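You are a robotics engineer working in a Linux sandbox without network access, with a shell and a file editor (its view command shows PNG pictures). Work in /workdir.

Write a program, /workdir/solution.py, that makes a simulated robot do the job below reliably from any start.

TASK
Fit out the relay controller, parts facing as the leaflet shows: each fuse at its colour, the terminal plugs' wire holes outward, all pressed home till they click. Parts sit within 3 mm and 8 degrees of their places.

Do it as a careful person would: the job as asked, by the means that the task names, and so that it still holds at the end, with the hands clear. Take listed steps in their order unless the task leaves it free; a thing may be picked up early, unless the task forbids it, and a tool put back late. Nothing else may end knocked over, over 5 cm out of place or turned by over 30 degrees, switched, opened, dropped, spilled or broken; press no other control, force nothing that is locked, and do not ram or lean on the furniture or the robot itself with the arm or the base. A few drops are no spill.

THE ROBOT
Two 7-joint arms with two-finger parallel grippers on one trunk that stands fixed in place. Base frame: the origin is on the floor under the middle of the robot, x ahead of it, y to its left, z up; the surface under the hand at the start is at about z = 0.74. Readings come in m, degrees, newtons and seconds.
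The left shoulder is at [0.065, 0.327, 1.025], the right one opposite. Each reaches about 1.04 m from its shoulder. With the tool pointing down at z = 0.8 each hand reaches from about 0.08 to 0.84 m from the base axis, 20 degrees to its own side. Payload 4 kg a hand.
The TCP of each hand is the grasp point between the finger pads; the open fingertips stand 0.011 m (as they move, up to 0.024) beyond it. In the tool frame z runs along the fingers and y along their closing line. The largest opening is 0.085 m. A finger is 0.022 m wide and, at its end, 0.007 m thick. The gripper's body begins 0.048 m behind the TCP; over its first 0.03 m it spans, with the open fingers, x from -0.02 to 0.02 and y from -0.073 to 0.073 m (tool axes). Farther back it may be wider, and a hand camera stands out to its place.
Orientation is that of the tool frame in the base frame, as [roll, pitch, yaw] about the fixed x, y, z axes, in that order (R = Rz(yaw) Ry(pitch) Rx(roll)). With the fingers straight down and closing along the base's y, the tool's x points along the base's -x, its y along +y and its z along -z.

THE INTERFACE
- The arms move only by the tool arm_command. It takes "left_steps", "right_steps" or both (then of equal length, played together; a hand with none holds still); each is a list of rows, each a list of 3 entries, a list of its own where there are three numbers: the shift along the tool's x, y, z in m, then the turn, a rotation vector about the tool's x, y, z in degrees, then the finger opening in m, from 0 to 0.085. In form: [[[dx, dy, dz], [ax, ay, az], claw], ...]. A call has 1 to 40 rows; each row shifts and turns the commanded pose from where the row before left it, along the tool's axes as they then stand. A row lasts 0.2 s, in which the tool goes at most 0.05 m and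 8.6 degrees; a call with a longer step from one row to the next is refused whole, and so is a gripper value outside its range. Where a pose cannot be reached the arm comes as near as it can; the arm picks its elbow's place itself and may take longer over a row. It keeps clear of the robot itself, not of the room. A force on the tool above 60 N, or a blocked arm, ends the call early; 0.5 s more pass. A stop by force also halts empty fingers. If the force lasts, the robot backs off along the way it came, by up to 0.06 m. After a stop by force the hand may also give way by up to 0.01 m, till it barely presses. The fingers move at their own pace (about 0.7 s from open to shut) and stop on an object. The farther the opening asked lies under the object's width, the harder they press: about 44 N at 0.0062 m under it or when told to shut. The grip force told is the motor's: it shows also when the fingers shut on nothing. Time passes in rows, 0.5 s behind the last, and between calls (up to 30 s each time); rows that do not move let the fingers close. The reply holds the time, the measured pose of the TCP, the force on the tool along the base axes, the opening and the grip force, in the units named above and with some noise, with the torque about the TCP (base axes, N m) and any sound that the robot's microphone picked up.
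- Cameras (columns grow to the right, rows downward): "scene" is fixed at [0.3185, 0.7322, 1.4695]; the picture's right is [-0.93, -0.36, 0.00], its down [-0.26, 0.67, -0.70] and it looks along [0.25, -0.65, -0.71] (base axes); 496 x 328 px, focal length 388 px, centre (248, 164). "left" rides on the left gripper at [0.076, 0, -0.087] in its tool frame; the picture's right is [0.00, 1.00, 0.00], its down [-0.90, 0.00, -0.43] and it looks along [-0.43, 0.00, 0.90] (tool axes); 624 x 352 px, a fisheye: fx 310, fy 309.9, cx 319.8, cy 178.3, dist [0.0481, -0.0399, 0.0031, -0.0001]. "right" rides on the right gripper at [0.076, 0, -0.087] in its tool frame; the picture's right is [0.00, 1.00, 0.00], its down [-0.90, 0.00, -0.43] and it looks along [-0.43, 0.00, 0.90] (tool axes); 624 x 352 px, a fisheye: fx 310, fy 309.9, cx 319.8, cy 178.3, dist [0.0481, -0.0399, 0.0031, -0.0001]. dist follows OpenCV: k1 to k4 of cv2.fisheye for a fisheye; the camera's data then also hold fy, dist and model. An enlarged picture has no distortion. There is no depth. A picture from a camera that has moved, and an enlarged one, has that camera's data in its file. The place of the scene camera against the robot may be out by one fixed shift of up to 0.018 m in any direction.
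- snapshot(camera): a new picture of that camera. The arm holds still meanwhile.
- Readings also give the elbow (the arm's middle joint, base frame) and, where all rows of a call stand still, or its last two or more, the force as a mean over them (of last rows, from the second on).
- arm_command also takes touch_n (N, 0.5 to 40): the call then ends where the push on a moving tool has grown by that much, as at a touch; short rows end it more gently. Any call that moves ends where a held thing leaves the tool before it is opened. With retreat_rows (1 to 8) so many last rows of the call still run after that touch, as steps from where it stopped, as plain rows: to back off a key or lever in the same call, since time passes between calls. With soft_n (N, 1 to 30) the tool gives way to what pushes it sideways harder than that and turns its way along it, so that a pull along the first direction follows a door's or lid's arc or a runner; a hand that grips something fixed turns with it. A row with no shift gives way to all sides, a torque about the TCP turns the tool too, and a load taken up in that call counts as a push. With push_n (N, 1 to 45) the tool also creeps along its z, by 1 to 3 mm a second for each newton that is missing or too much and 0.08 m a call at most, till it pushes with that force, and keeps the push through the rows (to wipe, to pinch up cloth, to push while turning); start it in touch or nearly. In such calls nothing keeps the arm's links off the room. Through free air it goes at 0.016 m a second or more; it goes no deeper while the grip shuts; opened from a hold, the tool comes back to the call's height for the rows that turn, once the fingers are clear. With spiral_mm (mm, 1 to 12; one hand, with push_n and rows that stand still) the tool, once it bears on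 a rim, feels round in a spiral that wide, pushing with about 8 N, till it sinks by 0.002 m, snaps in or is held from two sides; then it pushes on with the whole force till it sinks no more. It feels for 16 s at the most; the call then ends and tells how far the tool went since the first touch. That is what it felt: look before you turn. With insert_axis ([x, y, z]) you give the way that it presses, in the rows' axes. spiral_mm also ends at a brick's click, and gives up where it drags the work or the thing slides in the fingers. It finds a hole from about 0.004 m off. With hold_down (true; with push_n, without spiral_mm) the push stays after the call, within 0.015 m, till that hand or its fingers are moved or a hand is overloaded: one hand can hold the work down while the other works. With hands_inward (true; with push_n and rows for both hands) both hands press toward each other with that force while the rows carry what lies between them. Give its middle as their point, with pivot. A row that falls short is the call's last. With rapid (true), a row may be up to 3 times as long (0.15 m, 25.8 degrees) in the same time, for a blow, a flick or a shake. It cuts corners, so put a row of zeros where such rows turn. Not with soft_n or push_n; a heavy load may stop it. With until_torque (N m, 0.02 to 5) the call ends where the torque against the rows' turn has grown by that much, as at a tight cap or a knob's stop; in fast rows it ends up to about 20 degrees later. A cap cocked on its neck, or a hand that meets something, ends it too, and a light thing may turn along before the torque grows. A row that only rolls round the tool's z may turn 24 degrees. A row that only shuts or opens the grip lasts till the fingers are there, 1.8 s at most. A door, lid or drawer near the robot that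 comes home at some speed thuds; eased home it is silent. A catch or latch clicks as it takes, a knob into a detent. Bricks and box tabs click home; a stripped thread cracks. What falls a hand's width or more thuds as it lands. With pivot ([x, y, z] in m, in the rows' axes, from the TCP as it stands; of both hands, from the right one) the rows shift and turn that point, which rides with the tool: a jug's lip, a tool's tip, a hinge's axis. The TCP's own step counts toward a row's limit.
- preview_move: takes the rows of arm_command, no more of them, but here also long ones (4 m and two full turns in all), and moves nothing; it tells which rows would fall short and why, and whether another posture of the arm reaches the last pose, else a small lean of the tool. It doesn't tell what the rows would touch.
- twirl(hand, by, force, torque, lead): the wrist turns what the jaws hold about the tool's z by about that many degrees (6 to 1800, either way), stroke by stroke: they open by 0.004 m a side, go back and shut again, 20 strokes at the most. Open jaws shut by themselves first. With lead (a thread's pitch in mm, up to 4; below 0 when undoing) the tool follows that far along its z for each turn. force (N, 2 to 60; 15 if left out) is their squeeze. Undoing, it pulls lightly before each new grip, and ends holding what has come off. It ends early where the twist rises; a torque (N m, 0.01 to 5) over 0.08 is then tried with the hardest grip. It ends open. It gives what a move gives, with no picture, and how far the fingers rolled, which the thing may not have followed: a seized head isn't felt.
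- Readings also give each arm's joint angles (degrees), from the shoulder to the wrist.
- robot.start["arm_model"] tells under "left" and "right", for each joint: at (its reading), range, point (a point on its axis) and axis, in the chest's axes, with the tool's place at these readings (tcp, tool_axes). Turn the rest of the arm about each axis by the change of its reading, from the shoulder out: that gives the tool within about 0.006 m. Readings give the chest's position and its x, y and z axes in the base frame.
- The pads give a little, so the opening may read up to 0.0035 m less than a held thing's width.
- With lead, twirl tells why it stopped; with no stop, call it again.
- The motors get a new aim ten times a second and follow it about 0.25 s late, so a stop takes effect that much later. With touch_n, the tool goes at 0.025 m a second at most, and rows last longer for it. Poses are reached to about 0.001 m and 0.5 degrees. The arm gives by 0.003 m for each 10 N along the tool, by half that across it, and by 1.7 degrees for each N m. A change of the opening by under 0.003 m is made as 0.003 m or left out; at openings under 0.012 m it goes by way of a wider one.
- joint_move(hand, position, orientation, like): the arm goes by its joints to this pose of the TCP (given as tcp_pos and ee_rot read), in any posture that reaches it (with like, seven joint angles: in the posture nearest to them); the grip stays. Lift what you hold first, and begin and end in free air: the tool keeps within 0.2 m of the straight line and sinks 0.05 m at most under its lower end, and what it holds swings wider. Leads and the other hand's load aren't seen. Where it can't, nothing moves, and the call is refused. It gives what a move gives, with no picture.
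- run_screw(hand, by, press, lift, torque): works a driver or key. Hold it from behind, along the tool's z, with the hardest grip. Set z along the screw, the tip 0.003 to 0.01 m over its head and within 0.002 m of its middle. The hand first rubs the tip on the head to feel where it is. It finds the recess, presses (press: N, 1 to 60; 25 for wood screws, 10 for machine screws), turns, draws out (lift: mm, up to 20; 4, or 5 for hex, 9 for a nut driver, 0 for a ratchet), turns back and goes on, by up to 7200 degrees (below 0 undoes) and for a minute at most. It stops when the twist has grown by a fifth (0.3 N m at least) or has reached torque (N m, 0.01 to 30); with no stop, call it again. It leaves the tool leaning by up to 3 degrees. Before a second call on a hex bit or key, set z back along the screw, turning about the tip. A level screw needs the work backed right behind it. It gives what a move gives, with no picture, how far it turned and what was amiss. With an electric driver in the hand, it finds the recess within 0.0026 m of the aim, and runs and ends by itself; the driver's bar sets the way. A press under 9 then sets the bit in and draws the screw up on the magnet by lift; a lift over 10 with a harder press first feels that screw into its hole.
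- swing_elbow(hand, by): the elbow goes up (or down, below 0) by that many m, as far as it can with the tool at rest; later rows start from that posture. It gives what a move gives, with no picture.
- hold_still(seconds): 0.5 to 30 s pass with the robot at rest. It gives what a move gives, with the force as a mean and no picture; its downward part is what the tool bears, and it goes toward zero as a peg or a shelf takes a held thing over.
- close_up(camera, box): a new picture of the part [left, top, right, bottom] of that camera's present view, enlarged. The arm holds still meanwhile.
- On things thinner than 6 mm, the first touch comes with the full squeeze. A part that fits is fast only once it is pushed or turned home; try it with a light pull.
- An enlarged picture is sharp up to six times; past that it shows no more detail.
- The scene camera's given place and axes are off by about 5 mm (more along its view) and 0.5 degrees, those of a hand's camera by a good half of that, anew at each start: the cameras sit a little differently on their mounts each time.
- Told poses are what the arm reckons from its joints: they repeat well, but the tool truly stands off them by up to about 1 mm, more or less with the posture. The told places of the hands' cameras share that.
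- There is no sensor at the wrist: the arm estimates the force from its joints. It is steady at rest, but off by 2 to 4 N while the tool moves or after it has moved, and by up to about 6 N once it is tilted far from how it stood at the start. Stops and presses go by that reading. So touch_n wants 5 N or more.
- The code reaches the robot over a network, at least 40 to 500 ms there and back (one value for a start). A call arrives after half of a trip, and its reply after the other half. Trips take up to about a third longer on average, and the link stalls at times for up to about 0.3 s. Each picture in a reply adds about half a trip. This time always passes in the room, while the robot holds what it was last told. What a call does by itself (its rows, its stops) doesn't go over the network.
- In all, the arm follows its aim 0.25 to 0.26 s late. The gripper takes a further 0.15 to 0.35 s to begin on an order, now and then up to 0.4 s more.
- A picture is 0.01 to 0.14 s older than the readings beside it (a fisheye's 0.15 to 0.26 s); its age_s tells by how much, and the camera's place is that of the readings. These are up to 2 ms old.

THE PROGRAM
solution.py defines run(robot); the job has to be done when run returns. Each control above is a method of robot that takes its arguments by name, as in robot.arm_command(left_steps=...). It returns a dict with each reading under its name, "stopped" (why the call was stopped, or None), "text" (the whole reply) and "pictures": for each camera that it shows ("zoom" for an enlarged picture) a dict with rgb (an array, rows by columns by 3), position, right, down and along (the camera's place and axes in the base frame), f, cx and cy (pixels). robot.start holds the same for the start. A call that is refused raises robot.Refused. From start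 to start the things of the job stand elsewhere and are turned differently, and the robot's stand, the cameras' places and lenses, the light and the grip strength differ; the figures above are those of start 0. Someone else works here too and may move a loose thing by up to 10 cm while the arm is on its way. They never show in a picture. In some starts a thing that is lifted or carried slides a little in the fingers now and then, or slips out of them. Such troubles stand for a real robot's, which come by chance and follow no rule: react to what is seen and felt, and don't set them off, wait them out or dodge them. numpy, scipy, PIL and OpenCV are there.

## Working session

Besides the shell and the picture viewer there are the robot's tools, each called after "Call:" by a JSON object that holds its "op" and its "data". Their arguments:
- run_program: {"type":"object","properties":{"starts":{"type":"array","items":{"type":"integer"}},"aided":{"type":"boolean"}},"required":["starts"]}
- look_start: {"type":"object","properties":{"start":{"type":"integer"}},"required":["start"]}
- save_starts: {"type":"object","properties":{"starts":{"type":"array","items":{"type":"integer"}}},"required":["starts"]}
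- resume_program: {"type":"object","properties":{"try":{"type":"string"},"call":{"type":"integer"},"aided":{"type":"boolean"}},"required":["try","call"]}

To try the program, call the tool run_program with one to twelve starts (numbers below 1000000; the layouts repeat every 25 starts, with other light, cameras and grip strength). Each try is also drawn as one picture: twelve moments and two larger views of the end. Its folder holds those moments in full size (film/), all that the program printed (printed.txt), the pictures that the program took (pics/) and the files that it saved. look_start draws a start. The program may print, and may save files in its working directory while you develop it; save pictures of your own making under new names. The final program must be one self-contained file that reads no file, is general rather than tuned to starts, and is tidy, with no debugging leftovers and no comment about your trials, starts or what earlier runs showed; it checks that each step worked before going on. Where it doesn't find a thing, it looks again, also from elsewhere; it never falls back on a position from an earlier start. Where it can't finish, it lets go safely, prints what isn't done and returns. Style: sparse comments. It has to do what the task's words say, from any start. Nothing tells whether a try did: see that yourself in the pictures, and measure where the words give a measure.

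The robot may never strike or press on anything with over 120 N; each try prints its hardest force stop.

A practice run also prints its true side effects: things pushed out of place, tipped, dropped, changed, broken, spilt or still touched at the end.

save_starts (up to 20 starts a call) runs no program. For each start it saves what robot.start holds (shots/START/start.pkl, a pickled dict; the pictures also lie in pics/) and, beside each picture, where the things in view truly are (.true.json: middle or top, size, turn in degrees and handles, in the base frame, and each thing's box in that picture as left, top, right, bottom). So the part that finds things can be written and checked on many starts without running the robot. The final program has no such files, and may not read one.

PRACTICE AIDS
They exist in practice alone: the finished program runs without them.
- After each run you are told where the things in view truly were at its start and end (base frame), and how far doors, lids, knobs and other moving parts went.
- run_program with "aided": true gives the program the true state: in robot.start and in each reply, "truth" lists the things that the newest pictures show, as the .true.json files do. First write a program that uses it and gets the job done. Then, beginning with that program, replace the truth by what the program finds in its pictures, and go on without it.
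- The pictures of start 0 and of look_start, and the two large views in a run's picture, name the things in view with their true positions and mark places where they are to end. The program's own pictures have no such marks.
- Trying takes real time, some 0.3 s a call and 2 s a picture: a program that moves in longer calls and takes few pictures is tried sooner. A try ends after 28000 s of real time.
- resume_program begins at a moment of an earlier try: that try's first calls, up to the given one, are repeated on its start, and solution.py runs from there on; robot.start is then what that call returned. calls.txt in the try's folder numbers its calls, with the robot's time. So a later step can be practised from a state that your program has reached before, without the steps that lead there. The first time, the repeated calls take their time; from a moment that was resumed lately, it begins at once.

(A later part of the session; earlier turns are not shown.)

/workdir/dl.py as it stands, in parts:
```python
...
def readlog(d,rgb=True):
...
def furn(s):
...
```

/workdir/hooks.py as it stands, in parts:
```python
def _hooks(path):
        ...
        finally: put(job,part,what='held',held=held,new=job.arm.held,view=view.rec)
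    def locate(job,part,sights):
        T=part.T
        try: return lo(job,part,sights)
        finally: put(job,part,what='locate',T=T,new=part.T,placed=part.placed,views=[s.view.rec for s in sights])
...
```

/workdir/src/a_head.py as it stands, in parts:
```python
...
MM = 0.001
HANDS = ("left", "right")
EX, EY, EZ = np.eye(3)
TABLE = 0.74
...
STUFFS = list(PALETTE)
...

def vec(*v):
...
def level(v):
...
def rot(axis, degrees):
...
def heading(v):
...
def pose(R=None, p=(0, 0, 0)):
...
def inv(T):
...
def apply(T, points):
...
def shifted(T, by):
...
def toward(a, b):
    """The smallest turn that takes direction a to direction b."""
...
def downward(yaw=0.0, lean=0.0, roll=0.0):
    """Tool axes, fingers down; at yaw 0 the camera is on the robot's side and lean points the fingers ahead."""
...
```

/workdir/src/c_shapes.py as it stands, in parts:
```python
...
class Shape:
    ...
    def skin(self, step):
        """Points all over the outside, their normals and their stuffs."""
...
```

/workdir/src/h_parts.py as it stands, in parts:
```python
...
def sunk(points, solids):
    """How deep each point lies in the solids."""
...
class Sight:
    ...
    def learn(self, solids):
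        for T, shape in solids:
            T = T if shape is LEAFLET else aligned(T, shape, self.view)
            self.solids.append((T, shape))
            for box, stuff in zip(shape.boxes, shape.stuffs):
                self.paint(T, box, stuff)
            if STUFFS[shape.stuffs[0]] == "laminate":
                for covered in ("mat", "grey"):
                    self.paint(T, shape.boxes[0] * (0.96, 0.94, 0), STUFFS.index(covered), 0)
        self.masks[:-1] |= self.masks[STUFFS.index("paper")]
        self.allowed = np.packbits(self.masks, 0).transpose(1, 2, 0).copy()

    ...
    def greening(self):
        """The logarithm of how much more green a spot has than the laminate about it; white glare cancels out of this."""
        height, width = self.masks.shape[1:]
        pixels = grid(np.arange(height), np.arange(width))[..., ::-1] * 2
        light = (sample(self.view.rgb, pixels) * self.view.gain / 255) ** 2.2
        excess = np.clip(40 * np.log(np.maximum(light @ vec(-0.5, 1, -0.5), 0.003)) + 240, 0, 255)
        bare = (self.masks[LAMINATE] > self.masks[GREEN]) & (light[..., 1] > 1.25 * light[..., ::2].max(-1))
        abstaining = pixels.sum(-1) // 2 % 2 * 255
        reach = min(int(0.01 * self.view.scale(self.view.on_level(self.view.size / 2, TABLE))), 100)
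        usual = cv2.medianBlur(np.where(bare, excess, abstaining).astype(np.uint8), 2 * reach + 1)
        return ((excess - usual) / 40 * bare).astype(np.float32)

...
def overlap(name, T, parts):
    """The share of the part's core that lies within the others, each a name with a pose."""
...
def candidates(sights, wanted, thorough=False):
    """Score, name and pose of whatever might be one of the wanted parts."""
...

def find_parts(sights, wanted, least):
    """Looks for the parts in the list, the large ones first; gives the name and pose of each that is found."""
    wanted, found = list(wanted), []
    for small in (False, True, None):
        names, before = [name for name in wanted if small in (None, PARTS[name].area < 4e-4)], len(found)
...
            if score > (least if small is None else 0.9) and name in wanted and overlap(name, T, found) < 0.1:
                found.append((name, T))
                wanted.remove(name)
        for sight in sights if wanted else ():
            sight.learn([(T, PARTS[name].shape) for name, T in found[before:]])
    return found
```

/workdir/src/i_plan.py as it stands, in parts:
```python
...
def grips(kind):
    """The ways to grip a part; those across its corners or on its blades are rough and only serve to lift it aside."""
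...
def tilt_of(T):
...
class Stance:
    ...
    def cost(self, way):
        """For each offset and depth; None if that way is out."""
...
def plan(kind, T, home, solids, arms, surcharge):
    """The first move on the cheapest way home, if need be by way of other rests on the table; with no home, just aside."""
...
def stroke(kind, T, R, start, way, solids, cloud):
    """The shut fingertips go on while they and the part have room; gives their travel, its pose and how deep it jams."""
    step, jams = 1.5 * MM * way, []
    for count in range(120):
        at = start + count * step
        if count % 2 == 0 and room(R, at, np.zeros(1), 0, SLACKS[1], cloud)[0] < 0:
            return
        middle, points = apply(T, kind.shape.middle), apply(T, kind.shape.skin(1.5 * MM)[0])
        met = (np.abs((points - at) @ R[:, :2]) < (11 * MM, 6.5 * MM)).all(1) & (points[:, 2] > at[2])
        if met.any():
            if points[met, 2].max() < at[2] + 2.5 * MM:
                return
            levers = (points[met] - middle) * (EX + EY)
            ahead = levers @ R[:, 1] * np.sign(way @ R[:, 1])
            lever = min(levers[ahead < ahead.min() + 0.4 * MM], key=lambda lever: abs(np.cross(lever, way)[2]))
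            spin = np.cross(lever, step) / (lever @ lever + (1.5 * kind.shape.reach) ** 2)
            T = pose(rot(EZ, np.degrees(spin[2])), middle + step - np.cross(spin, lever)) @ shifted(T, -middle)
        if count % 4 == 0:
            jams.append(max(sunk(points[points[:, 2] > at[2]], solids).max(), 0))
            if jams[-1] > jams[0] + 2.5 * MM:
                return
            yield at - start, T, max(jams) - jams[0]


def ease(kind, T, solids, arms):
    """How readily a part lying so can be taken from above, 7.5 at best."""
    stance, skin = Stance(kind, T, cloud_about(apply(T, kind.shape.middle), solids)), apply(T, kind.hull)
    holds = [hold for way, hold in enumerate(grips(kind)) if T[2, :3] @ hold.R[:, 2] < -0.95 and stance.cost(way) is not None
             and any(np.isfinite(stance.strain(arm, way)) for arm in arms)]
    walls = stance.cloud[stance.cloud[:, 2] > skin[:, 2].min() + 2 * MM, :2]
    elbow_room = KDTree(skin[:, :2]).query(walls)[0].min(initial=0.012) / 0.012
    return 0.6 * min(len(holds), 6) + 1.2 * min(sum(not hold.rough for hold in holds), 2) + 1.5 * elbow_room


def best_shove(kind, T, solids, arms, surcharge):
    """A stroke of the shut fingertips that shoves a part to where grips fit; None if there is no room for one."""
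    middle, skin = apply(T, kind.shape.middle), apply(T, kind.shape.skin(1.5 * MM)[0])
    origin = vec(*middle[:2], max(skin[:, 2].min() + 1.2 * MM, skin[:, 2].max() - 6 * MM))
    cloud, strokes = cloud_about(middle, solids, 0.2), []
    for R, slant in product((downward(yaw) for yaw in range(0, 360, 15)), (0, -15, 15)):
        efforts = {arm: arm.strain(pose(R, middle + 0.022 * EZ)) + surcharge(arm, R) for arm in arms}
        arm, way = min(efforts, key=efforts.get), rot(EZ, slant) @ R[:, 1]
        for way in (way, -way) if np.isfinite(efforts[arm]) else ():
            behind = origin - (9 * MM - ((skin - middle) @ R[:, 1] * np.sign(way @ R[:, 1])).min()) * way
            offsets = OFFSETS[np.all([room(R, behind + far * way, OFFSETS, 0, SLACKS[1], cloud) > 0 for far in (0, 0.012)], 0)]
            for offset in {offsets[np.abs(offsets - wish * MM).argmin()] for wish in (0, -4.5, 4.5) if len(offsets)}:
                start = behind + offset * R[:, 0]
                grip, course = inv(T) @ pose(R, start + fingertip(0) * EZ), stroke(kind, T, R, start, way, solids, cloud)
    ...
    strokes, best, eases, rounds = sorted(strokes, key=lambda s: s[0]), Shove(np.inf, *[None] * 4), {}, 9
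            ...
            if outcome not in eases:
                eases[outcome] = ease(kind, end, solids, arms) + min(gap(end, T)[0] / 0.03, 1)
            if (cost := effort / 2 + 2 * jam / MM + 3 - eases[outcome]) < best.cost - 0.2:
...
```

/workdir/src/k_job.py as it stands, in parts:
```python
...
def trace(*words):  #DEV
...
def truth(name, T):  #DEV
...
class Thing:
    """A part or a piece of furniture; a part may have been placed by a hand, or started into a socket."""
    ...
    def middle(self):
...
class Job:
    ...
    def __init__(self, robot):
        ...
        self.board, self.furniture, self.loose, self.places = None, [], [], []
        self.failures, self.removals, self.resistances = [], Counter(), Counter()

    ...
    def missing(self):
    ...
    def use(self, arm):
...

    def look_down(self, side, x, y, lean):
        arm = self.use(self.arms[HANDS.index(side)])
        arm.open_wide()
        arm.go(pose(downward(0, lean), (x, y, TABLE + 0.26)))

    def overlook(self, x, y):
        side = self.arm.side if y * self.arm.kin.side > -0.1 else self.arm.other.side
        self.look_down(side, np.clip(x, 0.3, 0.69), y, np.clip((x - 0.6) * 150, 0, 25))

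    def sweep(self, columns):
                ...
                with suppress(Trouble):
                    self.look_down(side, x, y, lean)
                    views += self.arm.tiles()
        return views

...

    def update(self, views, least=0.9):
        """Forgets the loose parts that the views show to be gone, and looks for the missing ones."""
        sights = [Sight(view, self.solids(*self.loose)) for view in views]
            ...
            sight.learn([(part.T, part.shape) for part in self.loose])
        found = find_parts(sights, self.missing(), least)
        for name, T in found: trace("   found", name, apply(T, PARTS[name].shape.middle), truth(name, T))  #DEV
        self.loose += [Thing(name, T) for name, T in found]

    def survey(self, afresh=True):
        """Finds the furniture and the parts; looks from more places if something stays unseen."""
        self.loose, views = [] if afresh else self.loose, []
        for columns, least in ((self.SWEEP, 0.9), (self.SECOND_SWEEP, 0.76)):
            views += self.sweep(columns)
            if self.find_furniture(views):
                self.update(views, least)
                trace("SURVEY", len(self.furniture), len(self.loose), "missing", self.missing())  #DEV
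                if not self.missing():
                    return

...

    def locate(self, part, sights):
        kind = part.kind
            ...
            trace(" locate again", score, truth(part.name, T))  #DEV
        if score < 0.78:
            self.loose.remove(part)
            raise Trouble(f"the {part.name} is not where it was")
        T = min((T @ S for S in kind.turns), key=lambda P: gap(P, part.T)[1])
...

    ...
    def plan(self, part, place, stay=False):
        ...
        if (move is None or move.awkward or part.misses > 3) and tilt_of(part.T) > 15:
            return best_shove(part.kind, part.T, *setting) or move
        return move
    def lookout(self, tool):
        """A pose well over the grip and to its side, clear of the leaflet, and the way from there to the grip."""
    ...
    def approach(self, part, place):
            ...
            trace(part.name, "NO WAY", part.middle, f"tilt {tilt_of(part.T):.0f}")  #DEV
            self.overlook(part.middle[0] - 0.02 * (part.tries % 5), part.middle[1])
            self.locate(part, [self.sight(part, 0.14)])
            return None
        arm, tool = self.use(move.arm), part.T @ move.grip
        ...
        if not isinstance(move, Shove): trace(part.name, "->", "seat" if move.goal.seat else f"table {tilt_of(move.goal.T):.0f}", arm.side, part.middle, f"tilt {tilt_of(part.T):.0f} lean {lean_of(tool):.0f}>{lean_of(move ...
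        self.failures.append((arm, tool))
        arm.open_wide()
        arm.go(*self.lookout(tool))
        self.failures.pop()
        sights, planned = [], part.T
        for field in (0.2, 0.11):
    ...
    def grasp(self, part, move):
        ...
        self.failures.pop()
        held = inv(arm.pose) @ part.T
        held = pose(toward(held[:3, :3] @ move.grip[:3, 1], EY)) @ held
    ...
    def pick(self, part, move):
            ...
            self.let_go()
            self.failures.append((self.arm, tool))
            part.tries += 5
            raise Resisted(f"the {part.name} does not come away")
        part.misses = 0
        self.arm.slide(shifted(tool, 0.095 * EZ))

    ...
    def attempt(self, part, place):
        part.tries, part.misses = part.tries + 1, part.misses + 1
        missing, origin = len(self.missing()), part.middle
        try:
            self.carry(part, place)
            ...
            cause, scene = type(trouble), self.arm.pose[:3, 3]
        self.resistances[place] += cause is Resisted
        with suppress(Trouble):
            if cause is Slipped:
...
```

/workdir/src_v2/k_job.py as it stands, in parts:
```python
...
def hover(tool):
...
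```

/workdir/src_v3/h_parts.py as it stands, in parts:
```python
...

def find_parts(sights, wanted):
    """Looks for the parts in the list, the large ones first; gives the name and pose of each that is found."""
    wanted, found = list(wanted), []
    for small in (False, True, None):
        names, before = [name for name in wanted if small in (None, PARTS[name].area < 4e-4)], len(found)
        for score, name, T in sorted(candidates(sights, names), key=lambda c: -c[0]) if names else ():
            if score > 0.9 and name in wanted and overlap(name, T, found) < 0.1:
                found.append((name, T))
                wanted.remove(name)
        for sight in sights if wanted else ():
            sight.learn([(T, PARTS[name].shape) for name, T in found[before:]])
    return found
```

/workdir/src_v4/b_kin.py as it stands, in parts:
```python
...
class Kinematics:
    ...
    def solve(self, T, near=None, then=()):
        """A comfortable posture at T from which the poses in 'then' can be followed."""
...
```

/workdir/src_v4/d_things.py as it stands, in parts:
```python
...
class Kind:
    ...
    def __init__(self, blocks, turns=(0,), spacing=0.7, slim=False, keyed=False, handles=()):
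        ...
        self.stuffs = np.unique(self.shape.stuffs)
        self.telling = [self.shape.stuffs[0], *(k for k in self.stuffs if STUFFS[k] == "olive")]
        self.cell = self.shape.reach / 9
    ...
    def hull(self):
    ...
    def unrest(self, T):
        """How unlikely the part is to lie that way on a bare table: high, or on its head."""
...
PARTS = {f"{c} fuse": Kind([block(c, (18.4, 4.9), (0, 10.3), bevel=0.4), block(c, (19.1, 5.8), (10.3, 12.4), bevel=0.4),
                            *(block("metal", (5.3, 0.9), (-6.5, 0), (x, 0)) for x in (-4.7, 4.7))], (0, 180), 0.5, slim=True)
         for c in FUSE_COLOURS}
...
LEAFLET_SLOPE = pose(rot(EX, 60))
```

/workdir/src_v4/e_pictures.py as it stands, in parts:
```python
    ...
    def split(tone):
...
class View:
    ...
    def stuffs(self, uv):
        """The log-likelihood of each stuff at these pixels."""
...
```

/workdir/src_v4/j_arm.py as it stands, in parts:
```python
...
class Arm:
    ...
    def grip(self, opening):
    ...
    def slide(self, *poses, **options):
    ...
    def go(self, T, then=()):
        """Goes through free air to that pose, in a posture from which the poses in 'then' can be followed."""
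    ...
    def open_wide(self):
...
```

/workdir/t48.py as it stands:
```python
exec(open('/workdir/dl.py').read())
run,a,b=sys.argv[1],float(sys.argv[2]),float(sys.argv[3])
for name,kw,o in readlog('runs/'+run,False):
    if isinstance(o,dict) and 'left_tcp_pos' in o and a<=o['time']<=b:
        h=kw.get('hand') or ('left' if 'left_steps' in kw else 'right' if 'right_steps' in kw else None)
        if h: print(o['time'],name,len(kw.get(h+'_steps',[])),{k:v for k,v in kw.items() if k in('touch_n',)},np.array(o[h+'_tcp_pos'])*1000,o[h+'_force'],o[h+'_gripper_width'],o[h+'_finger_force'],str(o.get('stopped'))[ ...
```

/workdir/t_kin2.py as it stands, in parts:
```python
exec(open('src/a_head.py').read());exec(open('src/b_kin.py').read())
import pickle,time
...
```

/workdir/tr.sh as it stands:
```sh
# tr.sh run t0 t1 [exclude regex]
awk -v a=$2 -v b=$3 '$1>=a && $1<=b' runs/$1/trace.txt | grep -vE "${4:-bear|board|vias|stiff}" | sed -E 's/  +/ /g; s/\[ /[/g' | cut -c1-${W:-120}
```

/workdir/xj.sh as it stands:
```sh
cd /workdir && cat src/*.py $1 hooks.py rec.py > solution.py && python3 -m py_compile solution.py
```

```bash
cd /workdir && python - <<'E'
p='src/h_parts.py'; s=open(p).read()
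s=s.replace("bare = (self.masks[LAMINATE] > self.masks[GREEN]) &","bare = (self.masks[LAMINATE] > self.masks[[GREEN, OLIVE]].max(0)) &")
i=s.index('def find_parts(')
s=s[:i]+'''def find_parts(sights, wanted):
    """Looks for the parts in the list, the large ones first; gives names and poses of the sure finds, and of the doubtful."""
    wanted, found, doubtful = list(wanted), [], []
    for small in (False, True, None):
        names, before = [name for name in wanted if small in (None, PARTS[name].area < 4e-4)], len(found)
        for score, name, T in sorted(candidates(sights, names, small is None), key=lambda c: -c[0]) if names else ():
            if name not in wanted or overlap(name, T, found + doubtful) >= 0.1:
                continue
            if score > 0.9:
                found.append((name, T))
                wanted.remove(name)
            elif score > 0.3 and small is None:
                doubtful.append((name, T))
        for sight in sights if wanted else ():
            sight.learn([(T, PARTS[name].shape) for name, T in found[before:]])
    return found, doubtful
'''
open(p,'w').write(s)
p='src/a_head.py'; s=open(p).read()
s=s.replace('LAMINATE, GREEN = map(STUFFS.index, ("laminate", "green"))','LAMINATE, GREEN, OLIVE = map(STUFFS.index, ("laminate", "green", "olive"))')
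open(p,'w').write(s)
p='src/d_things.py'; s=open(p).read()
s=s.replace('*(k for k in self.stuffs if STUFFS[k] == "olive")]','*self.stuffs[self.stuffs == OLIVE]]')
open(p,'w').write(s)
p='src/h_parts.py'; s=open(p).read()
s=s.replace('if STUFFS[shape.stuffs[0]] == "laminate":','if shape.stuffs[0] == LAMINATE:')
open(p,'w').write(s)
p='src/k_job.py'; s=open(p).read()
s=s.replace('''    def update(self, views, least=0.9):
        """Forgets the loose parts that the views show to be gone, and looks for the missing ones."""''','''    def update(self, views, looks=2):
        """Forgets the loose parts that the views show to be gone and finds the missing ones, with so many closer looks."""''')
s=s.replace("found = find_parts(sights, self.missing(), least)","found, doubtful = find_parts(sights, self.missing())")
s=s.replace('''        self.loose += [Thing(name, T) for name, T in found]
''','''        self.loose += [Thing(name, T) for name, T in found]
        for name, T in islice((find for find in doubtful if find[0] in self.missing()), looks):
            trace("   doubtful", name, apply(T, PARTS[name].shape.middle), truth(name, T))  #DEV
            with suppress(Trouble):
                self.loose.append(self.inspect(Thing(name, T), 0.85))

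    def inspect(self, part, least=0.78):
        """Looks closely at the part from straight above."""
        self.overlook(part.middle[0] + 0.04 - 0.02 * (part.tries % 5), part.middle[1])
        self.locate(part, [self.sight(part, 0.12)], least)
        return part
''')
s=s.replace("for columns, least in ((self.SWEEP, 0.9), (self.SECOND_SWEEP, 0.76)):","for columns, looks in ((self.SWEEP, 3), (self.SECOND_SWEEP, 6)):")
s=s.replace("self.update(views, least)","self.update(views, looks)")
s=s.replace("    def locate(self, part, sights):","    def locate(self, part, sights, least=0.78):")
s=s.replace('''        if score < 0.78:
            self.loose.remove(part)
''','''        if score < least:
            self.loose = [other for other in self.loose if other is not part]
''')
s=s.replace('''            self.overlook(part.middle[0] - 0.02 * (part.tries % 5), part.middle[1])
            self.locate(part, [self.sight(part, 0.14)])
            return None''','''            self.inspect(part)
            return None''')
s=s.replace("return best_shove(part.kind, part.T, *setting) or move","return best_shove(part.kind, part.T, *setting, 0) or best_shove(part.kind, part.T, *setting, 25) or move")
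open(p,'w').write(s)
p='src/i_plan.py'; s=open(p).read()
s=s.replace('''def ease(kind, T, solids, arms):
    """How readily a part lying so can be taken from above, 7.5 at best."""''','''def ease(kind, T, solids, arms, lean):
    """How readily a part lying so can be taken by a hand with about that lean, 7.5 at best."""''')
s=s.replace('''    holds = [hold for way, hold in enumerate(grips(kind)) if T[2, :3] @ hold.R[:, 2] < -0.95 and stance.cost(way) is not None
''','''    pointing = downward(0, lean)[:, 2] @ T[:3, :3]
    holds = [hold for way, hold in enumerate(grips(kind)) if pointing @ hold.R[:, 2] > 0.95 and stance.cost(way) is not None
''')
s=s.replace("def best_shove(kind, T, solids, arms, surcharge):","def best_shove(kind, T, solids, arms, surcharge, lean):")
s=s.replace("product((downward(yaw) for yaw in range(0, 360, 15)), (0, -15, 15))","product((downward(yaw, lean) for yaw in range(0, 360, 15)), (0, -15, 15))")
s=s.replace("ease(kind, end, solids, arms) +","ease(kind, end, solids, arms, lean) +")
open(p,'w').write(s)
p='hooks.py'; s=open(p).read()
s=s.replace("def locate(job,part,sights):","def locate(job,part,sights,*a):").replace("lo(job,part,sights)","lo(job,part,sights,*a)")
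open(p,'w').write(s)
E
cat > t58.py <<'E'
exec(open('/workdir/t28.py').read().split('rng=')[0])
rng=np.random.default_rng(1); out=Counter()
for s in (28,48,27,33,40):
    S=furn(s); Lf=S[-1][0]; foot=Lf@inv(LEAFLET_SLOPE); print(s,'foot',foot[:3,3].round(3),round(heading(foot[:3,0])))
    for name in ('red fuse','plug','display module','radio module','knob','relay'):
        k=PARTS[name]; res=''
        for n in range(6):
            rests=[u for u in k.rests if k.unrest(pose(toward(u,EZ)))<0.09]
            R=rot(EZ,rng.choice([0,90,180,270])+heading(foot[:3,0])+rng.choice([0,0,rng.uniform(-45,45)]))@toward(rests[rng.integers(len(rests))],EZ)
            x=rng.uniform(-0.2,0.0); T=pose(R,apply(foot,vec(x,0,0))); T[2,3]=TABLE-(k.hull@R[2]).min()
            d=apply(inv(Lf)@T,k.hull)[:,2].min(); T=shifted(T,level(Lf[:3,2])*(-d-0.001)/np.sin(np.radians(60)))
            if sunk(apply(T,k.hull),S[:-1]).max()>-0.004: continue
            m=plan(k,T,None,S,job.arms,lambda *a:0)
            if m is None or m.awkward:
                sh=best_shove(k,T,S,job.arms,lambda *a:0,0) or best_shove(k,T,S,job.arms,lambda *a:0,25)
                r=f'S{sh.cost:.0f}' if sh else 'awk' if m else f'NO({tilt_of(T):.0f},{heading((inv(foot)@T)[:3,0]):.0f},{T[0,3]:.2f})'
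            else: r='r' if m.rough else 'ok'
            res+=' '+r; out[r[:1]]+=1
        print('  ',name,res,flush=True)
print(out)
E
time python t58.py
```

```text
28 foot [ 0.77 -0.11  0.74] -94
   red fuse  NO(87,90,0.76) ok S4 ok ok ok
   plug  ok ok ok ok ok ok
   display module  ok S-2 ok ok ok ok
   radio module  ok r ok ok ok ok
   knob  ok ok ok ok ok ok
   relay  ok ok ok ok ok ok
48 foot [ 0.78 -0.12  0.74] -90
   red fuse  ok S4 S4 NO(87,-52,0.76) ok ok
   plug  ok ok ok ok ok okTraceback (most recent call last):
  File "/workdir/t58.py", line 15, in <module>
    sh=best_shove(k,T,S,job.arms,lambda *a:0,0) or best_shove(k,T,S,job.arms,lambda *a:0,25)
                                                   ~~~~~~~~~~^^^^^^^^^^^^^^^^^^^^^^^^^^^^^^^
  File "i_plan", line 267, in best_shove
  File "i_plan", line 231, in stroke
    return umr_maximum(a, axis, None, out, keepdims, initial, where)
ValueError: zero-size array to reduction operation maximum which has no identity

real	2m48.650s
user	2m48.552s
sys	0m0.177s
```

```bash
cd /workdir && python - <<'E'
p='src/i_plan.py'; s=open(p).read()
s=s.replace('''        met = (np.abs((points - at) @ R[:, :2]) < (11 * MM, 6.5 * MM)).all(1) & (points[:, 2] > at[2])
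        if met.any():
            if points[met, 2].max() < at[2] + 2.5 * MM:
''','''        x, y, z = ((points - at) @ R).T
        met = (np.abs(x) < 11 * MM) & (np.abs(y) < 6.5 * MM) & (z < 0)
        if met.any():
            if z[met].min() > -2.5 * MM:
''')
s=s.replace("jams.append(max(sunk(points[points[:, 2] > at[2]], solids).max(), 0))","jams.append(sunk(points[points[:, 2] > min(at[2], middle[2])], solids).max(initial=0))")
s=s.replace('''    origin = vec(*middle[:2], max(skin[:, 2].min() + 1.2 * MM, skin[:, 2].max() - 6 * MM))
''','''    origin = vec(*middle[:2], max(skin[:, 2].min() + (1.2 + lean / 5) * MM, skin[:, 2].max() - 6 * MM))
''')
s=s.replace("for wish in (0, -4.5, 4.5) if len(offsets)}","for wish in (0, -4.5, 4.5) if len(offsets)}")
open(p,'w').write(s)
E
sed -i "s/for s in (28,48,27,33,40)/for s in (48,)/; s/for name in ('red fuse','plug','display module','radio module','knob','relay')/for name in ('red fuse','blue fuse','display module')/" t58.py; time python t58.py; W=135 bash tr.sh 048_start28 916 1066 'bear|peck|found' | cut -c1-120; W=135 bash tr.sh 048_start28 1270 1300 'bear|peck|found' | cut -c1-120;  W=135 bash tr.sh 048_start23 2159 2176 'bear|peck|found' | cut -c1-120
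```

```text
48 foot [ 0.78 -0.12  0.74] -90
   red fuse  S1 ok S1 ok ok ok
   blue fuse  ok S1 ok ok S0 ok
   display module  ok S-1 ok ok ok ok
Counter({'o': 13, 'S': 5})
 916.6 TROUBLE Slipped the part left the fingers
 932.6 search []
 937.0 plug -> seat right [0.26 0.22 0.75] tilt 90 lean 70>20 w 21 cost 5.9 
 938.9 vias 2
 951.0 locate 1.43 0.5 0.18 err [1.3 0.1 0.3] tilt 90/90 yaw 87/86.0
 951.0 stripes 6.75 -0.87
 954.3 locate 1.45 0.18 0.21 err [1.2 -0.1 0.2] tilt 90/90 yaw 87/86.0
 954.3 stripes 7.36 -0.8
 961.4 short [-5.72 0.4 6.64]
 961.4 TROUBLE Trouble the fingers met something on the way
 962.8 vias 1
 975.9 search []
 979.2 plug -> seat right [0.26 0.22 0.75] tilt 90 lean 70>20 w 21 cost 9.0 
 980.8 vias 2
 993.0 locate 1.41 0.11 0.44 err [1.3 0. 0.3] tilt 90/90 yaw 87/86.0
 993.0 stripes 6.91 -0.87
 996.4 locate 1.44 0.2 0.43 err [1.2 -0.2 0.3] tilt 90/90 yaw 87/86.0
 996.4 stripes 7.36 -0.8
1003.3 short [-5.81 0.4 6.73]
1003.3 TROUBLE Trouble the fingers met something on the way
1004.8 vias 1
1016.9 search []
1020.1 plug -> seat right [0.26 0.22 0.75] tilt 90 lean 70>20 w 21 cost 11.9 
1021.8 vias 2
1033.9 locate 1.42 0.4 0.36 err [1.2 0.2 0.3] tilt 90/90 yaw 87/86.0
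1033.9 stripes 6.88 -0.87
1036.1 TROUBLE Trouble the hand did not get there
1037.2 vias 2
1039.5 vias 1
1053.3 search []
1064.2 plug -> shove right [6. -10.39 0. ] -4.59
1064.2 vias 1
1271.1 down [-0.08 0.49 -0.08]
1275.3 plug -> seat right [0.36 0.06 0.75] tilt 90 lean 70>20 w 21 cost 4.0 
1282.0 locate 1.53 0.8 0.61 err [-1.6 0.5 0.2] tilt 90/90 yaw 31/30.0
1282.0 stripes 0.01 0.87
1285.3 locate 1.6 0.17 0.34 err [-1.5 0.4 0.2] tilt 90/90 yaw 30/30.0
1285.3 stripes 0.01 0.8
1292.8 gripped 20.8 of 21.1 [-0.17 0.45 1.34] [-5. -4.2 4. ] 22.8
1295.9 TROUBLE Trouble out of reach
2159.3 shown 0.77 0.51 0.89 err [-65.6 -129.1 9.6] tilt 0/0 yaw 90/-91.0
2159.3 HOME relay
2159.3 relay -> seat left [0.69 0.39 0.75] tilt 90 lean 40>50 w 27 cost 6.4 
2161.9 TROUBLE Trouble out of reach
2166.8 search []
2166.8 relay -> seat left [0.69 0.39 0.75] tilt 90 lean 40>50 w 27 cost 6.4 
2166.8 TROUBLE Trouble out of reach
2170.7 search []
2170.7 relay -> seat left [0.69 0.39 0.75] tilt 90 lean 40>50 w 27 cost 9.4 
2170.7 TROUBLE Trouble out of reach
2174.6 search []
2174.6 relay -> shove left [8.49 8.49 0. ] -4.85
real	0m46.288s
user	0m46.201s
sys	0m0.147s
```

```bash
cd /workdir && W=135 bash tr.sh 047_start173 690 790 'bear|peck|found' | cut -c1-130; python t48.py 047_start173 715 760 | cut -c1-200 | head -30
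```

```text
 700.8 shoved [-0.47 101.47 -0.59] [0. 102. 0.] [1.9 -1.1 1.8]
 705.8 locate 1.09 1.62 0.52 
 707.7 green fuse -> table 87 right [0.62 0.09 0.76] tilt 88 lean 8>7 w 19 cost 14.8 
 717.9 locate 1.04 0.68 0.57 
 717.9 locate again 1.09 
 724.9 TROUBLE Trouble the hand did not get there
 724.9 search []
 724.9 green fuse -> table 87 right [0.62 0.09 0.76] tilt 87 lean 3>3 w 19 cost 14.0 
 724.9 TROUBLE Trouble out of reach
 724.9 search []
 724.9 green fuse -> table 87 right [0.62 0.09 0.76] tilt 87 lean 3>3 w 19 cost 14.0 
 724.9 TROUBLE Trouble out of reach
 724.9 search []
716.5 joint_move 0 {} [580.1  96.4 913.6] [1.4, 0.9, -0.8] 0.0851 0.1 None
724.9 arm_command 5 {} [616.2 104.8 904.4] [-0.6, -0.9, 0.5] 0.0851 0.1 None
740.9 joint_move 0 {} [ 300.2 -469.9 1020.1] [0.6, -0.2, 0.8] 0.0851 0.0 None
743.9 joint_move 0 {} [359.9 249.8 999.8] [-1.3, 0.5, -0.5] 0.0851 0.1 None
748.2 joint_move 0 {} [549.8 249.9 999.8] [-1.2, 0.1, -0.7] 0.0851 0.1 None
751.8 joint_move 0 {} [689.9 249.9 999.3] [-0.3, 1.4, -1.5] 0.0851 0.1 None
758.4 joint_move 0 {} [ 300.6  470.4 1020.2] [-1.4, 0.8, -1.3] 0.0851 0.0 None
```

```bash
cd /workdir && cat > t59.py <<'E'
exec(open('/workdir/dl.py').read())
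L=readlog('runs/047_start173',False); last=None
for n,kw,o in L:
    if isinstance(o,dict) and 'left_tcp_pos' in o:
        if 712<o['time']<741: print(o['time'],n,o['right_joint angles'],o['right_ee_rot'],o['text'][:260] if n=='arm_command' else '',kw if n=='arm_command' else '')
        if abs(o['time']-724.9)<.1: last=o
class Fake:
    def __init__(s,st): s.start=st
st=L[0][2]
for p in st['pictures'].values(): p['rgb']=np.zeros((352,624,3))
job=Job(Fake(st)); job.link.readings=last; a=job.arms[1]; print(a.kin.limits.T)
for x,y in((0.64,0.09),(0.54,0.09),(0.64,0.0)):
    T=pose(downward(0,np.clip((x - 0.6) * 150, 0, 25)),(x,y,1.0)); print(a.kin.cost(T),a.kin.solve(T,a.joints))
E
python t59.py | cut -c1-900
```

```text
716.5 joint_move [28.9, 55.3, -22.0, 45.9, 12.5, 76.0, 46.1] [-179.8, -7.6, 89.7]  
717.9 hold_still [28.9, 55.3, -22.1, 45.9, 12.5, 76.0, 46.1] [-179.8, -7.6, 89.8]  
724.9 arm_command [38.3, 74.4, -15.9, 2.3, 17.3, 104.1, 51.2] [179.7, 1.7, 89.8] time: 724.9
left_tcp_pos: [0.3001, 0.4706, 1.0202]
left_ee_rot: [-179.7, 0.1, -179.8]
left_force: [-1.2, 0.2, -0.7]
left_ft_torque: [-0.01, -0.11, 0.02]
left_gripper_width: 0.0851
left_finger_force: 0.0
left_joint angles: [-96.0, 42.8, -112.1, 112.0, 38.8, 87. {'right_steps': [[[0.00436466035027222, 0.019774957020513795, 0.0056840641058618635], [0.009375895370314951, -5.023114290472461, -0.28329769371207353], 0.085], [[0.004747730213855855, 0.0197983972620992, 0.005281126164417005], [0.009375895370404235, -5.023114290529374, -0.2832976937152837], 0.085], [[0.0008179178674153909, -1.953300269641467e-06, 0.018626061448191678], [-1.9853745159335983e-16, -1.2427131924443238e-16, -1.051511682476653e-15], 0.085], [[0.0008179178674153909, -1.9533002697524893e-06, 0.01862606144819179], [-1.9853745159335983e-16, -1.2427131924443238e-16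, -1.051511682476653e-15], 0.085], [[0.0008179178674153909, -1.953300269641467e-06, 0.018626061448191678], [-1.9853745159335983e-16, -1.2427131924443238e-16, -1.051511682476653e-15], 0.085]]}
740.9 joint_move [62.7, 16.9, 114.0, 115.2, -16.5, 72.6, -122.5] [179.8, 0.3, -179.8]  
[[-175. -126. -175.    2. -175. -117. -175.]
 [ 175.  126.  175.  145.  175.  117.  175.]]
inf None
0.02534139947102653 [ 34.51  52.06 -23.46  36.14  18.35  94.   131.9 ]
0.029727364654741982 [ 27.58  51.28 -11.77  36.04  12.58  88.28 145.57]
```

```bash
cd /workdir && python - <<'E'
p='src/k_job.py'; s=open(p).read()
s=s.replace('''    def look_down(self, side, x, y, lean):
        arm = self.use(self.arms[HANDS.index(side)])
        arm.open_wide()
        arm.go(pose(downward(0, lean), (x, y, TABLE + 0.26)))

    def overlook(self, x, y):
        side = self.arm.side if y * self.arm.kin.side > -0.1 else self.arm.other.side
        self.look_down(side, np.clip(x, 0.3, 0.69), y, np.clip((x - 0.6) * 150, 0, 25))
''','''    def look_down(self, arms, x, y, lean):
        T = pose(downward(0, lean), (x, y, TABLE + 0.26))
        arm = self.use(min(arms, key=lambda arm: arm.kin.cost(T) + (arm is not self.arm)))
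        arm.open_wide()
        arm.go(T)

    def overlook(self, x, y):
        self.look_down(self.arms, np.clip(x, 0.3, 0.69), y, np.clip((x - 0.58) * 150, 0, 25))
''')
s=s.replace("self.look_down(side, x, y, lean)\n                    views","self.look_down([self.arms[HANDS.index(side)]], x, y, lean)\n                    views")
s=s.replace("self.failures, self.removals, self.resistances = [], Counter(), Counter()","self.trying, self.failures, self.removals, self.resistances = [], [], Counter(), Counter()")
s=s.replace('''        self.failures.append((arm, tool))
        arm.open_wide()
        arm.go(*self.lookout(tool))
        self.failures.pop()
''','''        self.trying = [(arm, tool)]
        arm.open_wide()
        arm.go(*self.lookout(tool))
''')
s=s.replace('''        self.failures.append((arm, tool))
        arm.grip(opening)
''','''        self.trying = [(arm, tool)]
        arm.grip(opening)
''')
s=s.replace('''        self.failures.pop()
        held = inv''','''        held = inv''')
s=s.replace('''            self.failures.append((self.arm, tool))
            part.tries += 5''','''            part.tries += 5''')
s=s.replace("        part.misses = 0\n        self.arm.slide","        part.misses, self.trying = 0, []\n        self.arm.slide")
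s=s.replace("        missing, origin = len(self.missing()), part.middle\n","        missing, origin, self.trying = len(self.missing()), part.middle, []\n")
s=s.replace("        self.resistances[place] += cause is Resisted\n","        self.failures += self.trying\n        self.resistances[place] += cause is Resisted\n")
s=s.replace('''        self.failures.append((arm, tool))
        arm.grip(0)
        arm.slide(hover(tool))''','''        self.trying, self.failures = [], [*self.failures, (arm, tool)]
        arm.grip(0)
        arm.slide(hover(tool))''')
open(p,'w').write(s)
E
grep -n "failures\|trying" src/k_job.py | cut -c1-150; ls -la x*.py | awk '{print $5,$8,$9}' | tr '\n' ';'; grep -l "pull\|twist\|PULL" x*.py; ls runs | grep -E "start(10|14|19|35|39|44|110|114|119)$" | tr '\n' ' '
```

```text
52:        self.trying, self.failures, self.removals, self.resistances = [], [], Counter(), Counter()
230:            return cost + sum(3 for who, T in self.failures if who is arm and angle(R.T @ T[:3, :3]) < 25
264:        self.trying = [(arm, tool)]
286:        self.trying = [(arm, tool)]
308:        self.trying, self.failures = [], [*self.failures, (arm, tool)]
338:        part.misses, self.trying = 0, []
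492:        missing, origin, self.trying = len(self.missing()), part.middle, []
501:        self.failures += self.trying
1265 20:20 x1.py;1683 01:14 x10.py;723 07:59 x11.py;1456 20:33 x2.py;671 21:51 x3.py;784 21:58 x4.py;1039 22:04 x5.py;995 22:25 x6.py;788 22:29 x7.py;490 22:33 x8.py;1123 23:25 x9.py;523 21:48 xb.py;270 23:57 xr.py;x7.py
007_start10 007_start14 007_start19 011_start35 012_start39 012_start44 021_start10 022_start10 023_start10 027_start19 028_start19 029_start19 030_start10 031_start10 045_start110 045_start114 045_start119 
```

```bash
cd /workdir && for f in x3 x4 x5 x6 x7 x8 xb; do echo "#### $f"; cut -c1-210 $f.py | grep -v '^$'; done; for r in 027_start19 028_start19 029_start19 030_start10 031_start10; do echo "== $r"; tail -n 14 runs/$r/trace.txt 2>/dev/null | cut -c1-110; done
```

```text
#### x3
def run(robot):
    link,arm,tr=bare(robot,'right'); T0=arm.pose
    def show(w): print(w,((arm.pose[:3,3]-T0[:3,3])/MM).round(1),np.degrees(rotvec(T0[:3,:3].T@arm.pose[:3,:3])).round(1),link.readings['right_force'],link.readings['right_ft_torque'],round(arm.opening*1000,1),
    P=pose(T0[:3,:3],(0.641,-0.02,0.754))
    for name,ax,a in (('z',EZ,6),('z',EZ,-6),('x',EX,5),('x',EX,-5),('y',EY,10),('y',EY,-10)):
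        arm.bearing=True; arm.line(P@pose(rot(ax,a))@inv(P)@T0,step=2*MM); show((name,a))
    arm.bearing=True; arm.line(T0); show('back')
    for h in (0.02,0.03):
        arm.bearing=True; arm.line(shifted(T0,h*EZ),step=2*MM); show(('up',h))
#### x4
def run(robot):
    link,arm,tr=bare(robot,'left',0.0283); T0=arm.pose
    def show(w,t=False): print(w,((arm.pose[:3,3]-T0[:3,3])/MM).round(1),link.readings['left_force'],round(arm.opening*1000,1),link.readings['left_finger_force'],tr('blue fuse') if t else '')
    arm.line(shifted(T0,-0.008*EZ),step=1.5*MM,touch_n=5); show('touch'); z=arm.pose[2,3]-T0[2,3]
    for up,under in ((0.9,2),(0.9,3),(1.4,2),(0.5,2),(0.5,4),(0.9,6),(1.9,2)):
        arm.line(shifted(T0,(z+up*MM)*EZ),step=2*MM); arm.grip(0.0189-under*MM); arm.play([([0,0,0],[0,0,0])]); show(('grip',up,under))
        P=arm.pose; arm.line(shifted(P,0.02*EZ),step=5*MM); show(' lifted',True)
        if arm.opening<0.017: break
        arm.line(shifted(P,0.3*MM*EZ),step=4*MM); arm.grip(0.0283); show(' released',True)
#### x5
def run(robot):
    side='right' if robot.start['right_gripper_width']<0.02 else 'left'; name='yellow fuse' if side=='right' else 'blue fuse'
    link,arm,tr=bare(robot,side); T0=arm.pose
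    c=vec(0.5679,-0.0043,0.7905) if side=='right' else vec(0.6295,-0.1135,0.7915)
    def peck(dx,dy,forces,look=False):
        arm.line(shifted(arm.pose,(c[2]-arm.pose[2,3])*EZ),step=5*MM)
        A=pose(T0[:3,:3],c+vec(dx,dy,0)*MM); arm.line(A); arm.line(shifted(A,-0.015*EZ),step=1.5*MM,touch_n=6); touch=arm.pose; out=[]
        for f in forces:
            arm.bear(f,touch); out.append(f"{f}:{arm.pose[2,3]/MM-780:.1f}({link.readings[side+'_force'][2]:.0f})"+('CLICK' if link.clicks else ''))
            if look: out.append(str(tr(name)))
            if link.clicks: break
        print(((arm.pose[:2,3]-c[:2])/MM).round(1),f"t {touch[2,3]/MM-780:.1f}",*out); arm.relax()
    for dx,dy in ((3,0),(1.5,0),(0.7,0),(0,0),(-0.7,0),(-1.5,0),(-3,0),(0,1),(0,2),(0,-1),(0,-2)): peck(dx,dy,(5,11,11))
    peck(0,0,(5,11,13,15,17,19,21,23,25,27),True)
#### x6
def run(robot):
    global JOB
    JOB=job=Job(robot); link=job.link
    views=job.sweep(job.SWEEP[2:]); job.find_furniture(views)
    names=job.missing; job.missing=lambda: ['radio module']; job.update(views)
    part=job.loose[0]; place=[p for p in job.places if p.name==part.name][0]
    kind=part.kind
    for w in grips(kind):
        if w.width>0.024: w.loose[:]+=20
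    for _ in range(3):
        move=job.approach(part,place)
        if move: break
    job.grasp(part,move); arm=job.arm; T0=arm.pose; s=arm.side; arm.held=None
    def show(w):
        r=link('close_up',camera=s,box=[200,100,440,340]); t=[t for t in r.get('truth',[]) if 'radio' in t['name']]
        print(w,((arm.pose[:3,3]-T0[:3,3])/MM).round(1),link.readings[s+'_force'],round(arm.opening*1000,1),t and (t[0]['centre'],t[0]['yaw'],t[0]['tilt']),link.readings.get('stopped'))
    show('gripped')
    for f in (10,20,30,40,50,58):
        arm.bear(-f,T0); show(f)
    arm.call('hold_still',seconds=20); show('held')
#### x7
def run(robot):
    link,arm,tr=bare(robot,'right'); T0=arm.pose
    def show(w): print(w,((arm.pose[:3,3]-T0[:3,3])/MM).round(1),link.readings['right_force'],link.readings['right_ft_torque'],round(arm.opening*1000,1),link.readings['right_finger_force'],str(link.readings.get
    Z=[([0,0,0],[0,0,0])]
    for f in (20,30,45):
        for extra in ({},{'spiral_mm':1}):
            try: arm.play(Z*15,push_n=f,insert_axis=[0,0,-1],**extra); show(('pull',f,extra)); print('   ',link.readings['text'][:200].replace('\n',' ')); break
            except Refusal as e: print(e)
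    arm.line(T0); show('back')
    arm.play([([0,0,-0.05],[0,0,0])]+Z*2); show('jerk')
    arm.line(T0); show('back')
    arm.play([([0,0,-0.1],[0,0,0])]+Z*2,rapid=True); show('rapid')
#### x8
def run(robot):
    link,arm,tr=bare(robot,'right'); T0=arm.pose
    def show(w): print(w,round(link.readings['time']),((arm.pose[:3,3]-T0[:3,3])/MM).round(1),np.degrees(rotvec(T0[:3,:3].T@arm.pose[:3,:3])).round(1),link.readings['right_force'],round(arm.opening*1000,1),tr('
    Z=[([0,0,0],[0,0,0])]
    arm.play(Z*30,push_n=35,insert_axis=(T0[:3,:3].T@vec(1,0,0)).tolist(),hold_down=True); show('side')
    for k in range(8):
        arm.call('hold_still',seconds=30); show(k)
#### xb
def trace(*w): pass
def bare(robot,side,claw=0.0):
    link=Link(robot); arm=Arm.__new__(Arm); arm.link=link; arm.side=side; arm.claw=claw; arm.held=None; arm.bearing=False; arm.aim=arm.pose
    arm.kin=type('K',(),{'shoulder':vec(0.065,0.327*(1 if side=='left' else -1),1.025)})
    def tr(name):
        r=link('close_up',camera=side,box=[200,100,440,340]); t=[t for t in r['truth'] if name in t['name'] and 'holder' not in t['name']]
        return t and (t[0]['centre'],t[0]['yaw'],t[0]['tilt'])
    return link,arm,tr
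== 027_start19
  13.1 camera right [-0.3  -0.58  5.46] 0.41
== 028_start19
  13.1 camera right [-0.3  -0.58  5.34] 0.4
  23.9    found radio module [ 0.64 -0.08  0.76] err [ 1.4  1.  -2.1] tilt 0/0 yaw -116/-115.0
  23.9 radio module -> seat right [ 0.64 -0.08  0.76] tilt 0 lean 0>0 w 5 cost 8.5
  41.2  locate 1.11 2.72 0.38 err [-0.8 -0.1 -0.9] tilt 0/0 yaw -115/-115.0
  45.8  locate 1.1 0.31 0.07 err [-0.5  0.  -0.9] tilt 0/0 yaw -115/-115.0
  55.8  gripped 5.1 of 4.9 [-0.06  0.36  0.14] [-1.3  1.2  0.5] 25.4
  58.3    bear -10 [-0.1  0.1  0. ] [ -3.5   0.5 -10.5]
  60.8    bear -20 [0.1 0.1 0.1] [ -4.4  -0.1 -14.8]
  63.3    bear -30 [0.  0.2 0.1] [ -4.9   0.5 -14.8]
  65.7    bear -40 [0.2 0.3 0.2] [ -6.3  -0.4 -14. ]
  68.7    bear -50 [0.4 0.3 0.3] [-4.1  0.   0.2]
  74.1    bear -58 [0.5 0.4 0.6] [-4.  -0.4 -0.4]
== 029_start19
== 030_start10
== 031_start10
```

```bash
cd /workdir && for r in 021_start10 022_start10 023_start10 029_start19 030_start10 031_start10; do echo "== $r"; tail -n 12 runs/$r/printed.txt | cut -c1-170; done
```

```text
== 021_start10
Not fitted: red fuse, control module
== 022_start10
('+x', 10, False) [0.1 0.1 0. ] [-0.4, 1.5, 1.3] 28.0 ([0.641, -0.02, 0.754], -168.0, 1)
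('+x', 20, False) [0.2 0.1 0.1] [0.2, 3.8, 0.4] 28.0 ([0.641, -0.02, 0.754], -168.0, 1)
('+y', 10, False) [0.2 0.1 0. ] [-0.5, -0.8, 1.2] 28.0 ([0.641, -0.02, 0.754], -168.0, 1)
('+y', 20, False) [ 0.3  0.4 -0.1] [-5.6, -13.7, 3.9] 28.0 ([0.641, -0.02, 0.754], -168.0, 1)
('-y', 10, False) [ 0.2  0.3 -0.1] [-0.5, -0.5, 0.5] 28.0 ([0.641, -0.02, 0.754], -167.0, 1)
('-y', 20, False) [ 0.  -0.1 -0.1] [3.7, 15.5, -0.4] 28.0 ([0.641, -0.02, 0.754], -167.0, 1)
('up', 10, False) [-0.1 -0.1 -0.1] [1.0, 3.0, 0.1] 28.0 ([0.641, -0.02, 0.754], -168.0, 1)
('up', 20, False) [ 0.  -0.2 -0.1] [-1.1, 2.1, 0.4] 28.0 ([0.641, -0.02, 0.754], -168.0, 1)
up32 [ 0.1 -0.1  0.1] [0.3, 2.2, 0.2] 28.0 ([0.641, -0.02, 0.754], -168.0, 1)
== 023_start10
('z', 6) [-0.4 -0.2 -0.1] [ 0.4 -0.1  3.4] [-0.5, 2.5, -0.1] [-0.29, 0.16, 1.41] 29.1 ([0.641, -0.02, 0.754], -168.0, 1)
('z', -6) [ 0.6 -0.1  0. ] [-0.   0.  -3.2] [-1.2, 1.3, 0.0] [0.16, 0.11, -1.51] 29.1 ([0.641, -0.02, 0.754], -168.0, 1)
('x', 5) [ 1.2 -1.5  0.7] [4.3 0.6 0.1] [3.0, 2.7, -0.7] [-0.82, -0.17, -0.11] 28.0 ([0.641, -0.02, 0.754], -168.0, 1)
('x', -5) [ 0.7  1.6 -0.1] [-3.8  0.4 -0.1] [2.6, 0.3, 0.6] [0.42, -0.21, 0.3] 28.0 ([0.641, -0.02, 0.754], -168.0, 1)
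('y', 10) [-2.4 -0.3 -0.8] [-0.3  9.9 -0.1] [3.7, 1.5, -0.4] [-0.08, 0.08, -0.09] 28.0 ([0.641, -0.02, 0.754], -168.0, 1)
('y', -10) [3.8 0.9 1. ] [ 0.2 -9.3  0. ] [1.0, 1.8, 3.3] [-0.42, -0.61, 0.07] 28.0 ([0.641, -0.02, 0.754], -168.0, 1)
back [0.6 0.1 0.2] [ 0.1 -0.3  0.2] [5.5, 1.7, 0.3] [0.0, 0.39, 0.02] 28.0 ([0.641, -0.02, 0.754], -168.0, 1)
('up', 0.02) [0.6 0.  0.3] [ 0.2 -0.4  0.1] [12.9, 7.1, -16.8] [-0.02, -0.27, -0.09] 28.0 ([0.641, -0.02, 0.754], -168.0, 1)
('up', 0.03) [0.7 0.  0.4] [ 0.1 -0.7  0.2] [19.1, 10.6, -20.4] [0.29, -0.4, -0.07] 28.0 ([0.641, -0.02, 0.754], -168.0, 1)
== 029_start19
('pull', 20, {}) [ 0.5 -0.5 20.1] [-0.2, 0.5, -0.4] [-0.09, 0.06, -0.09] 0.0 23.3 stopped in row 13 (right hand): the held thing left the tool; the commanded pose is now 
    time: 60.0 left_tcp_pos: [0.3002, 0.4698, 1.0201] left_ee_rot: [180.0, -0.1, 179.9] left_force: [-1.4, -1.9, 2.5] left_mean force: [-0.84, -1.92, 2.0] left_ft_torque:
('pull', 30, {}) [  0.7  -0.3 100.8] [0.2, 1.5, -0.7] [-0.37, 0.11, -0.07] 0.0 22.3 None ([0.639, -0.082, 0.759], -116.0, 0)
    time: 64.8 left_tcp_pos: [0.3002, 0.4698, 1.0201] left_ee_rot: [180.0, -0.1, 179.9] left_force: [-1.2, -1.8, 2.3] left_mean force: [-1.21, -1.87, 2.43] left_ft_torque
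('pull', 45, {}) [  1.2  -0.4 181.2] [-1.3, 0.5, -1.4] [-0.13, -0.22, -0.13] 0.0 22.2 None ([0.639, -0.082, 0.759], -116.0, 0)
    time: 69.5 left_tcp_pos: [0.3002, 0.4698, 1.0201] left_ee_rot: [180.0, -0.1, 179.9] left_force: [-1.2, -1.8, 2.5] left_mean force: [-1.26, -1.87, 2.41] left_ft_torque
back [-0.5 -0.4  8.4] [-7.2, -2.7, 15.2] [-0.41, 0.06, -0.28] 0.0 17.7 None ([0.639, -0.082, 0.759], -116.0, 0)
jerk [-0.1  0.2 49.4] [0.8, 1.4, -1.1] [-0.3, 0.18, -0.22] 0.0 22.5 None ([0.639, -0.082, 0.759], -116.0, 0)
back [1.  0.3 8.3] [-4.4, -1.7, 12.3] [-0.17, -0.21, -0.18] 0.0 18.0 None ([0.639, -0.082, 0.759], -116.0, 0)
rapid [-0.2  0.1 99.9] [0.5, 1.3, -0.9] [-0.15, -0.11, -0.08] 0.0 22.8 None ([0.639, -0.082, 0.759], -116.0, 0)
== 030_start10
load [0.5 0.1 0. ] [ 0.3 -0.3  3.5] [-5.5, 1.0, 1.0] [-0.16, 0.12, 1.28] 29.1 ([0.641, -0.02, 0.754], -168.0, 1)
0 [ 1.4 -1.4  0. ] [-0.1 -0.2  5.5] [-5.8, -1.7, 3.3] [0.37, 0.08, 0.17] 28.5 ([0.641, -0.021, 0.754], -172.0, 2)
1 [ 1.4 -1.8 -1. ] [-0.  -0.2  5.8] [-4.1, -0.7, 2.5] [0.12, 0.2, -0.24] 28.0 ([0.641, -0.021, 0.754], -173.0, 2)
2 [ 1.5 -1.9 -1.4] [-0.  -0.2  5.9] [-4.0, 2.2, -1.0] [-0.28, 0.01, -0.03] 28.0 ([0.642, -0.021, 0.754], -173.0, 2)
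3 [ 1.7 -1.9 -1.5] [-0.  -0.2  5.9] [-4.1, 1.2, 0.7] [-0.59, 0.03, 0.2] 28.0 ([0.642, -0.021, 0.754], -173.0, 2)
side [ 3.9 -1.5 -1.3] [-0.3 -4.2  5.6] [-34.5, 2.4, 11.0] [-0.13, 0.38, 0.01] 28.0 ([0.642, -0.021, 0.754], -173.0, 2)
up [ 5.  -1.6 -0.9] [-0.4 -6.4  5.8] [-1.3, 3.4, 0.3] [-0.37, -0.21, 0.2] 28.0 ([0.642, -0.021, 0.754], -174.0, 2)
== 031_start10
side 125 [2.5 0.7 0. ] [-0.3 -4.8 -0.5] [-33.3, 1.4, 11.6] 28.0 ([0.641, -0.02, 0.754], -168.0, 2)
0 156 [ 5.3  1.  -1. ] [-0.2 -5.5 -0.4] [-33.6, 2.4, 11.0] 28.0 ([0.642, -0.02, 0.754], -168.0, 2)
1 187 [ 7.9  1.2 -2.3] [-0.1 -5.2 -0.3] [-33.0, 1.5, 9.8] 28.0 ([0.643, -0.02, 0.753], -168.0, 4)
2 218 [23.5  4.2 -9.4] [ 0.1 -3.8 -0.4] [-32.7, 1.4, 0.2] 27.5 ([0.644, -0.02, 0.753], -168.0, 5)
3 250 [50.9 -0.4  0.2] [0. 0. 0.] [-0.1, 0.3, 0.1] 0.0 ([0.644, -0.02, 0.752], -168.0, 1)
4 281 [50.9 -0.4  0.2] [0. 0. 0.] [-0.2, 0.2, -0.1] 0.0 ([0.644, -0.02, 0.752], -168.0, 1)
5 312 [50.9 -0.4  0.2] [0. 0. 0.] [-0.1, 0.2, -0.2] 0.0 ([0.644, -0.02, 0.752], -168.0, 1)
6 343 [50.9 -0.4  0.3] [0. 0. 0.] [-0.1, 0.4, 0.0] 0.0 ([0.644, -0.02, 0.752], -168.0, 1)
7 374 [50.9 -0.4  0.2] [0. 0. 0.] [-0.1, 0.3, 0.0] 0.0 ([0.644, -0.02, 0.752], -168.0, 1)
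```

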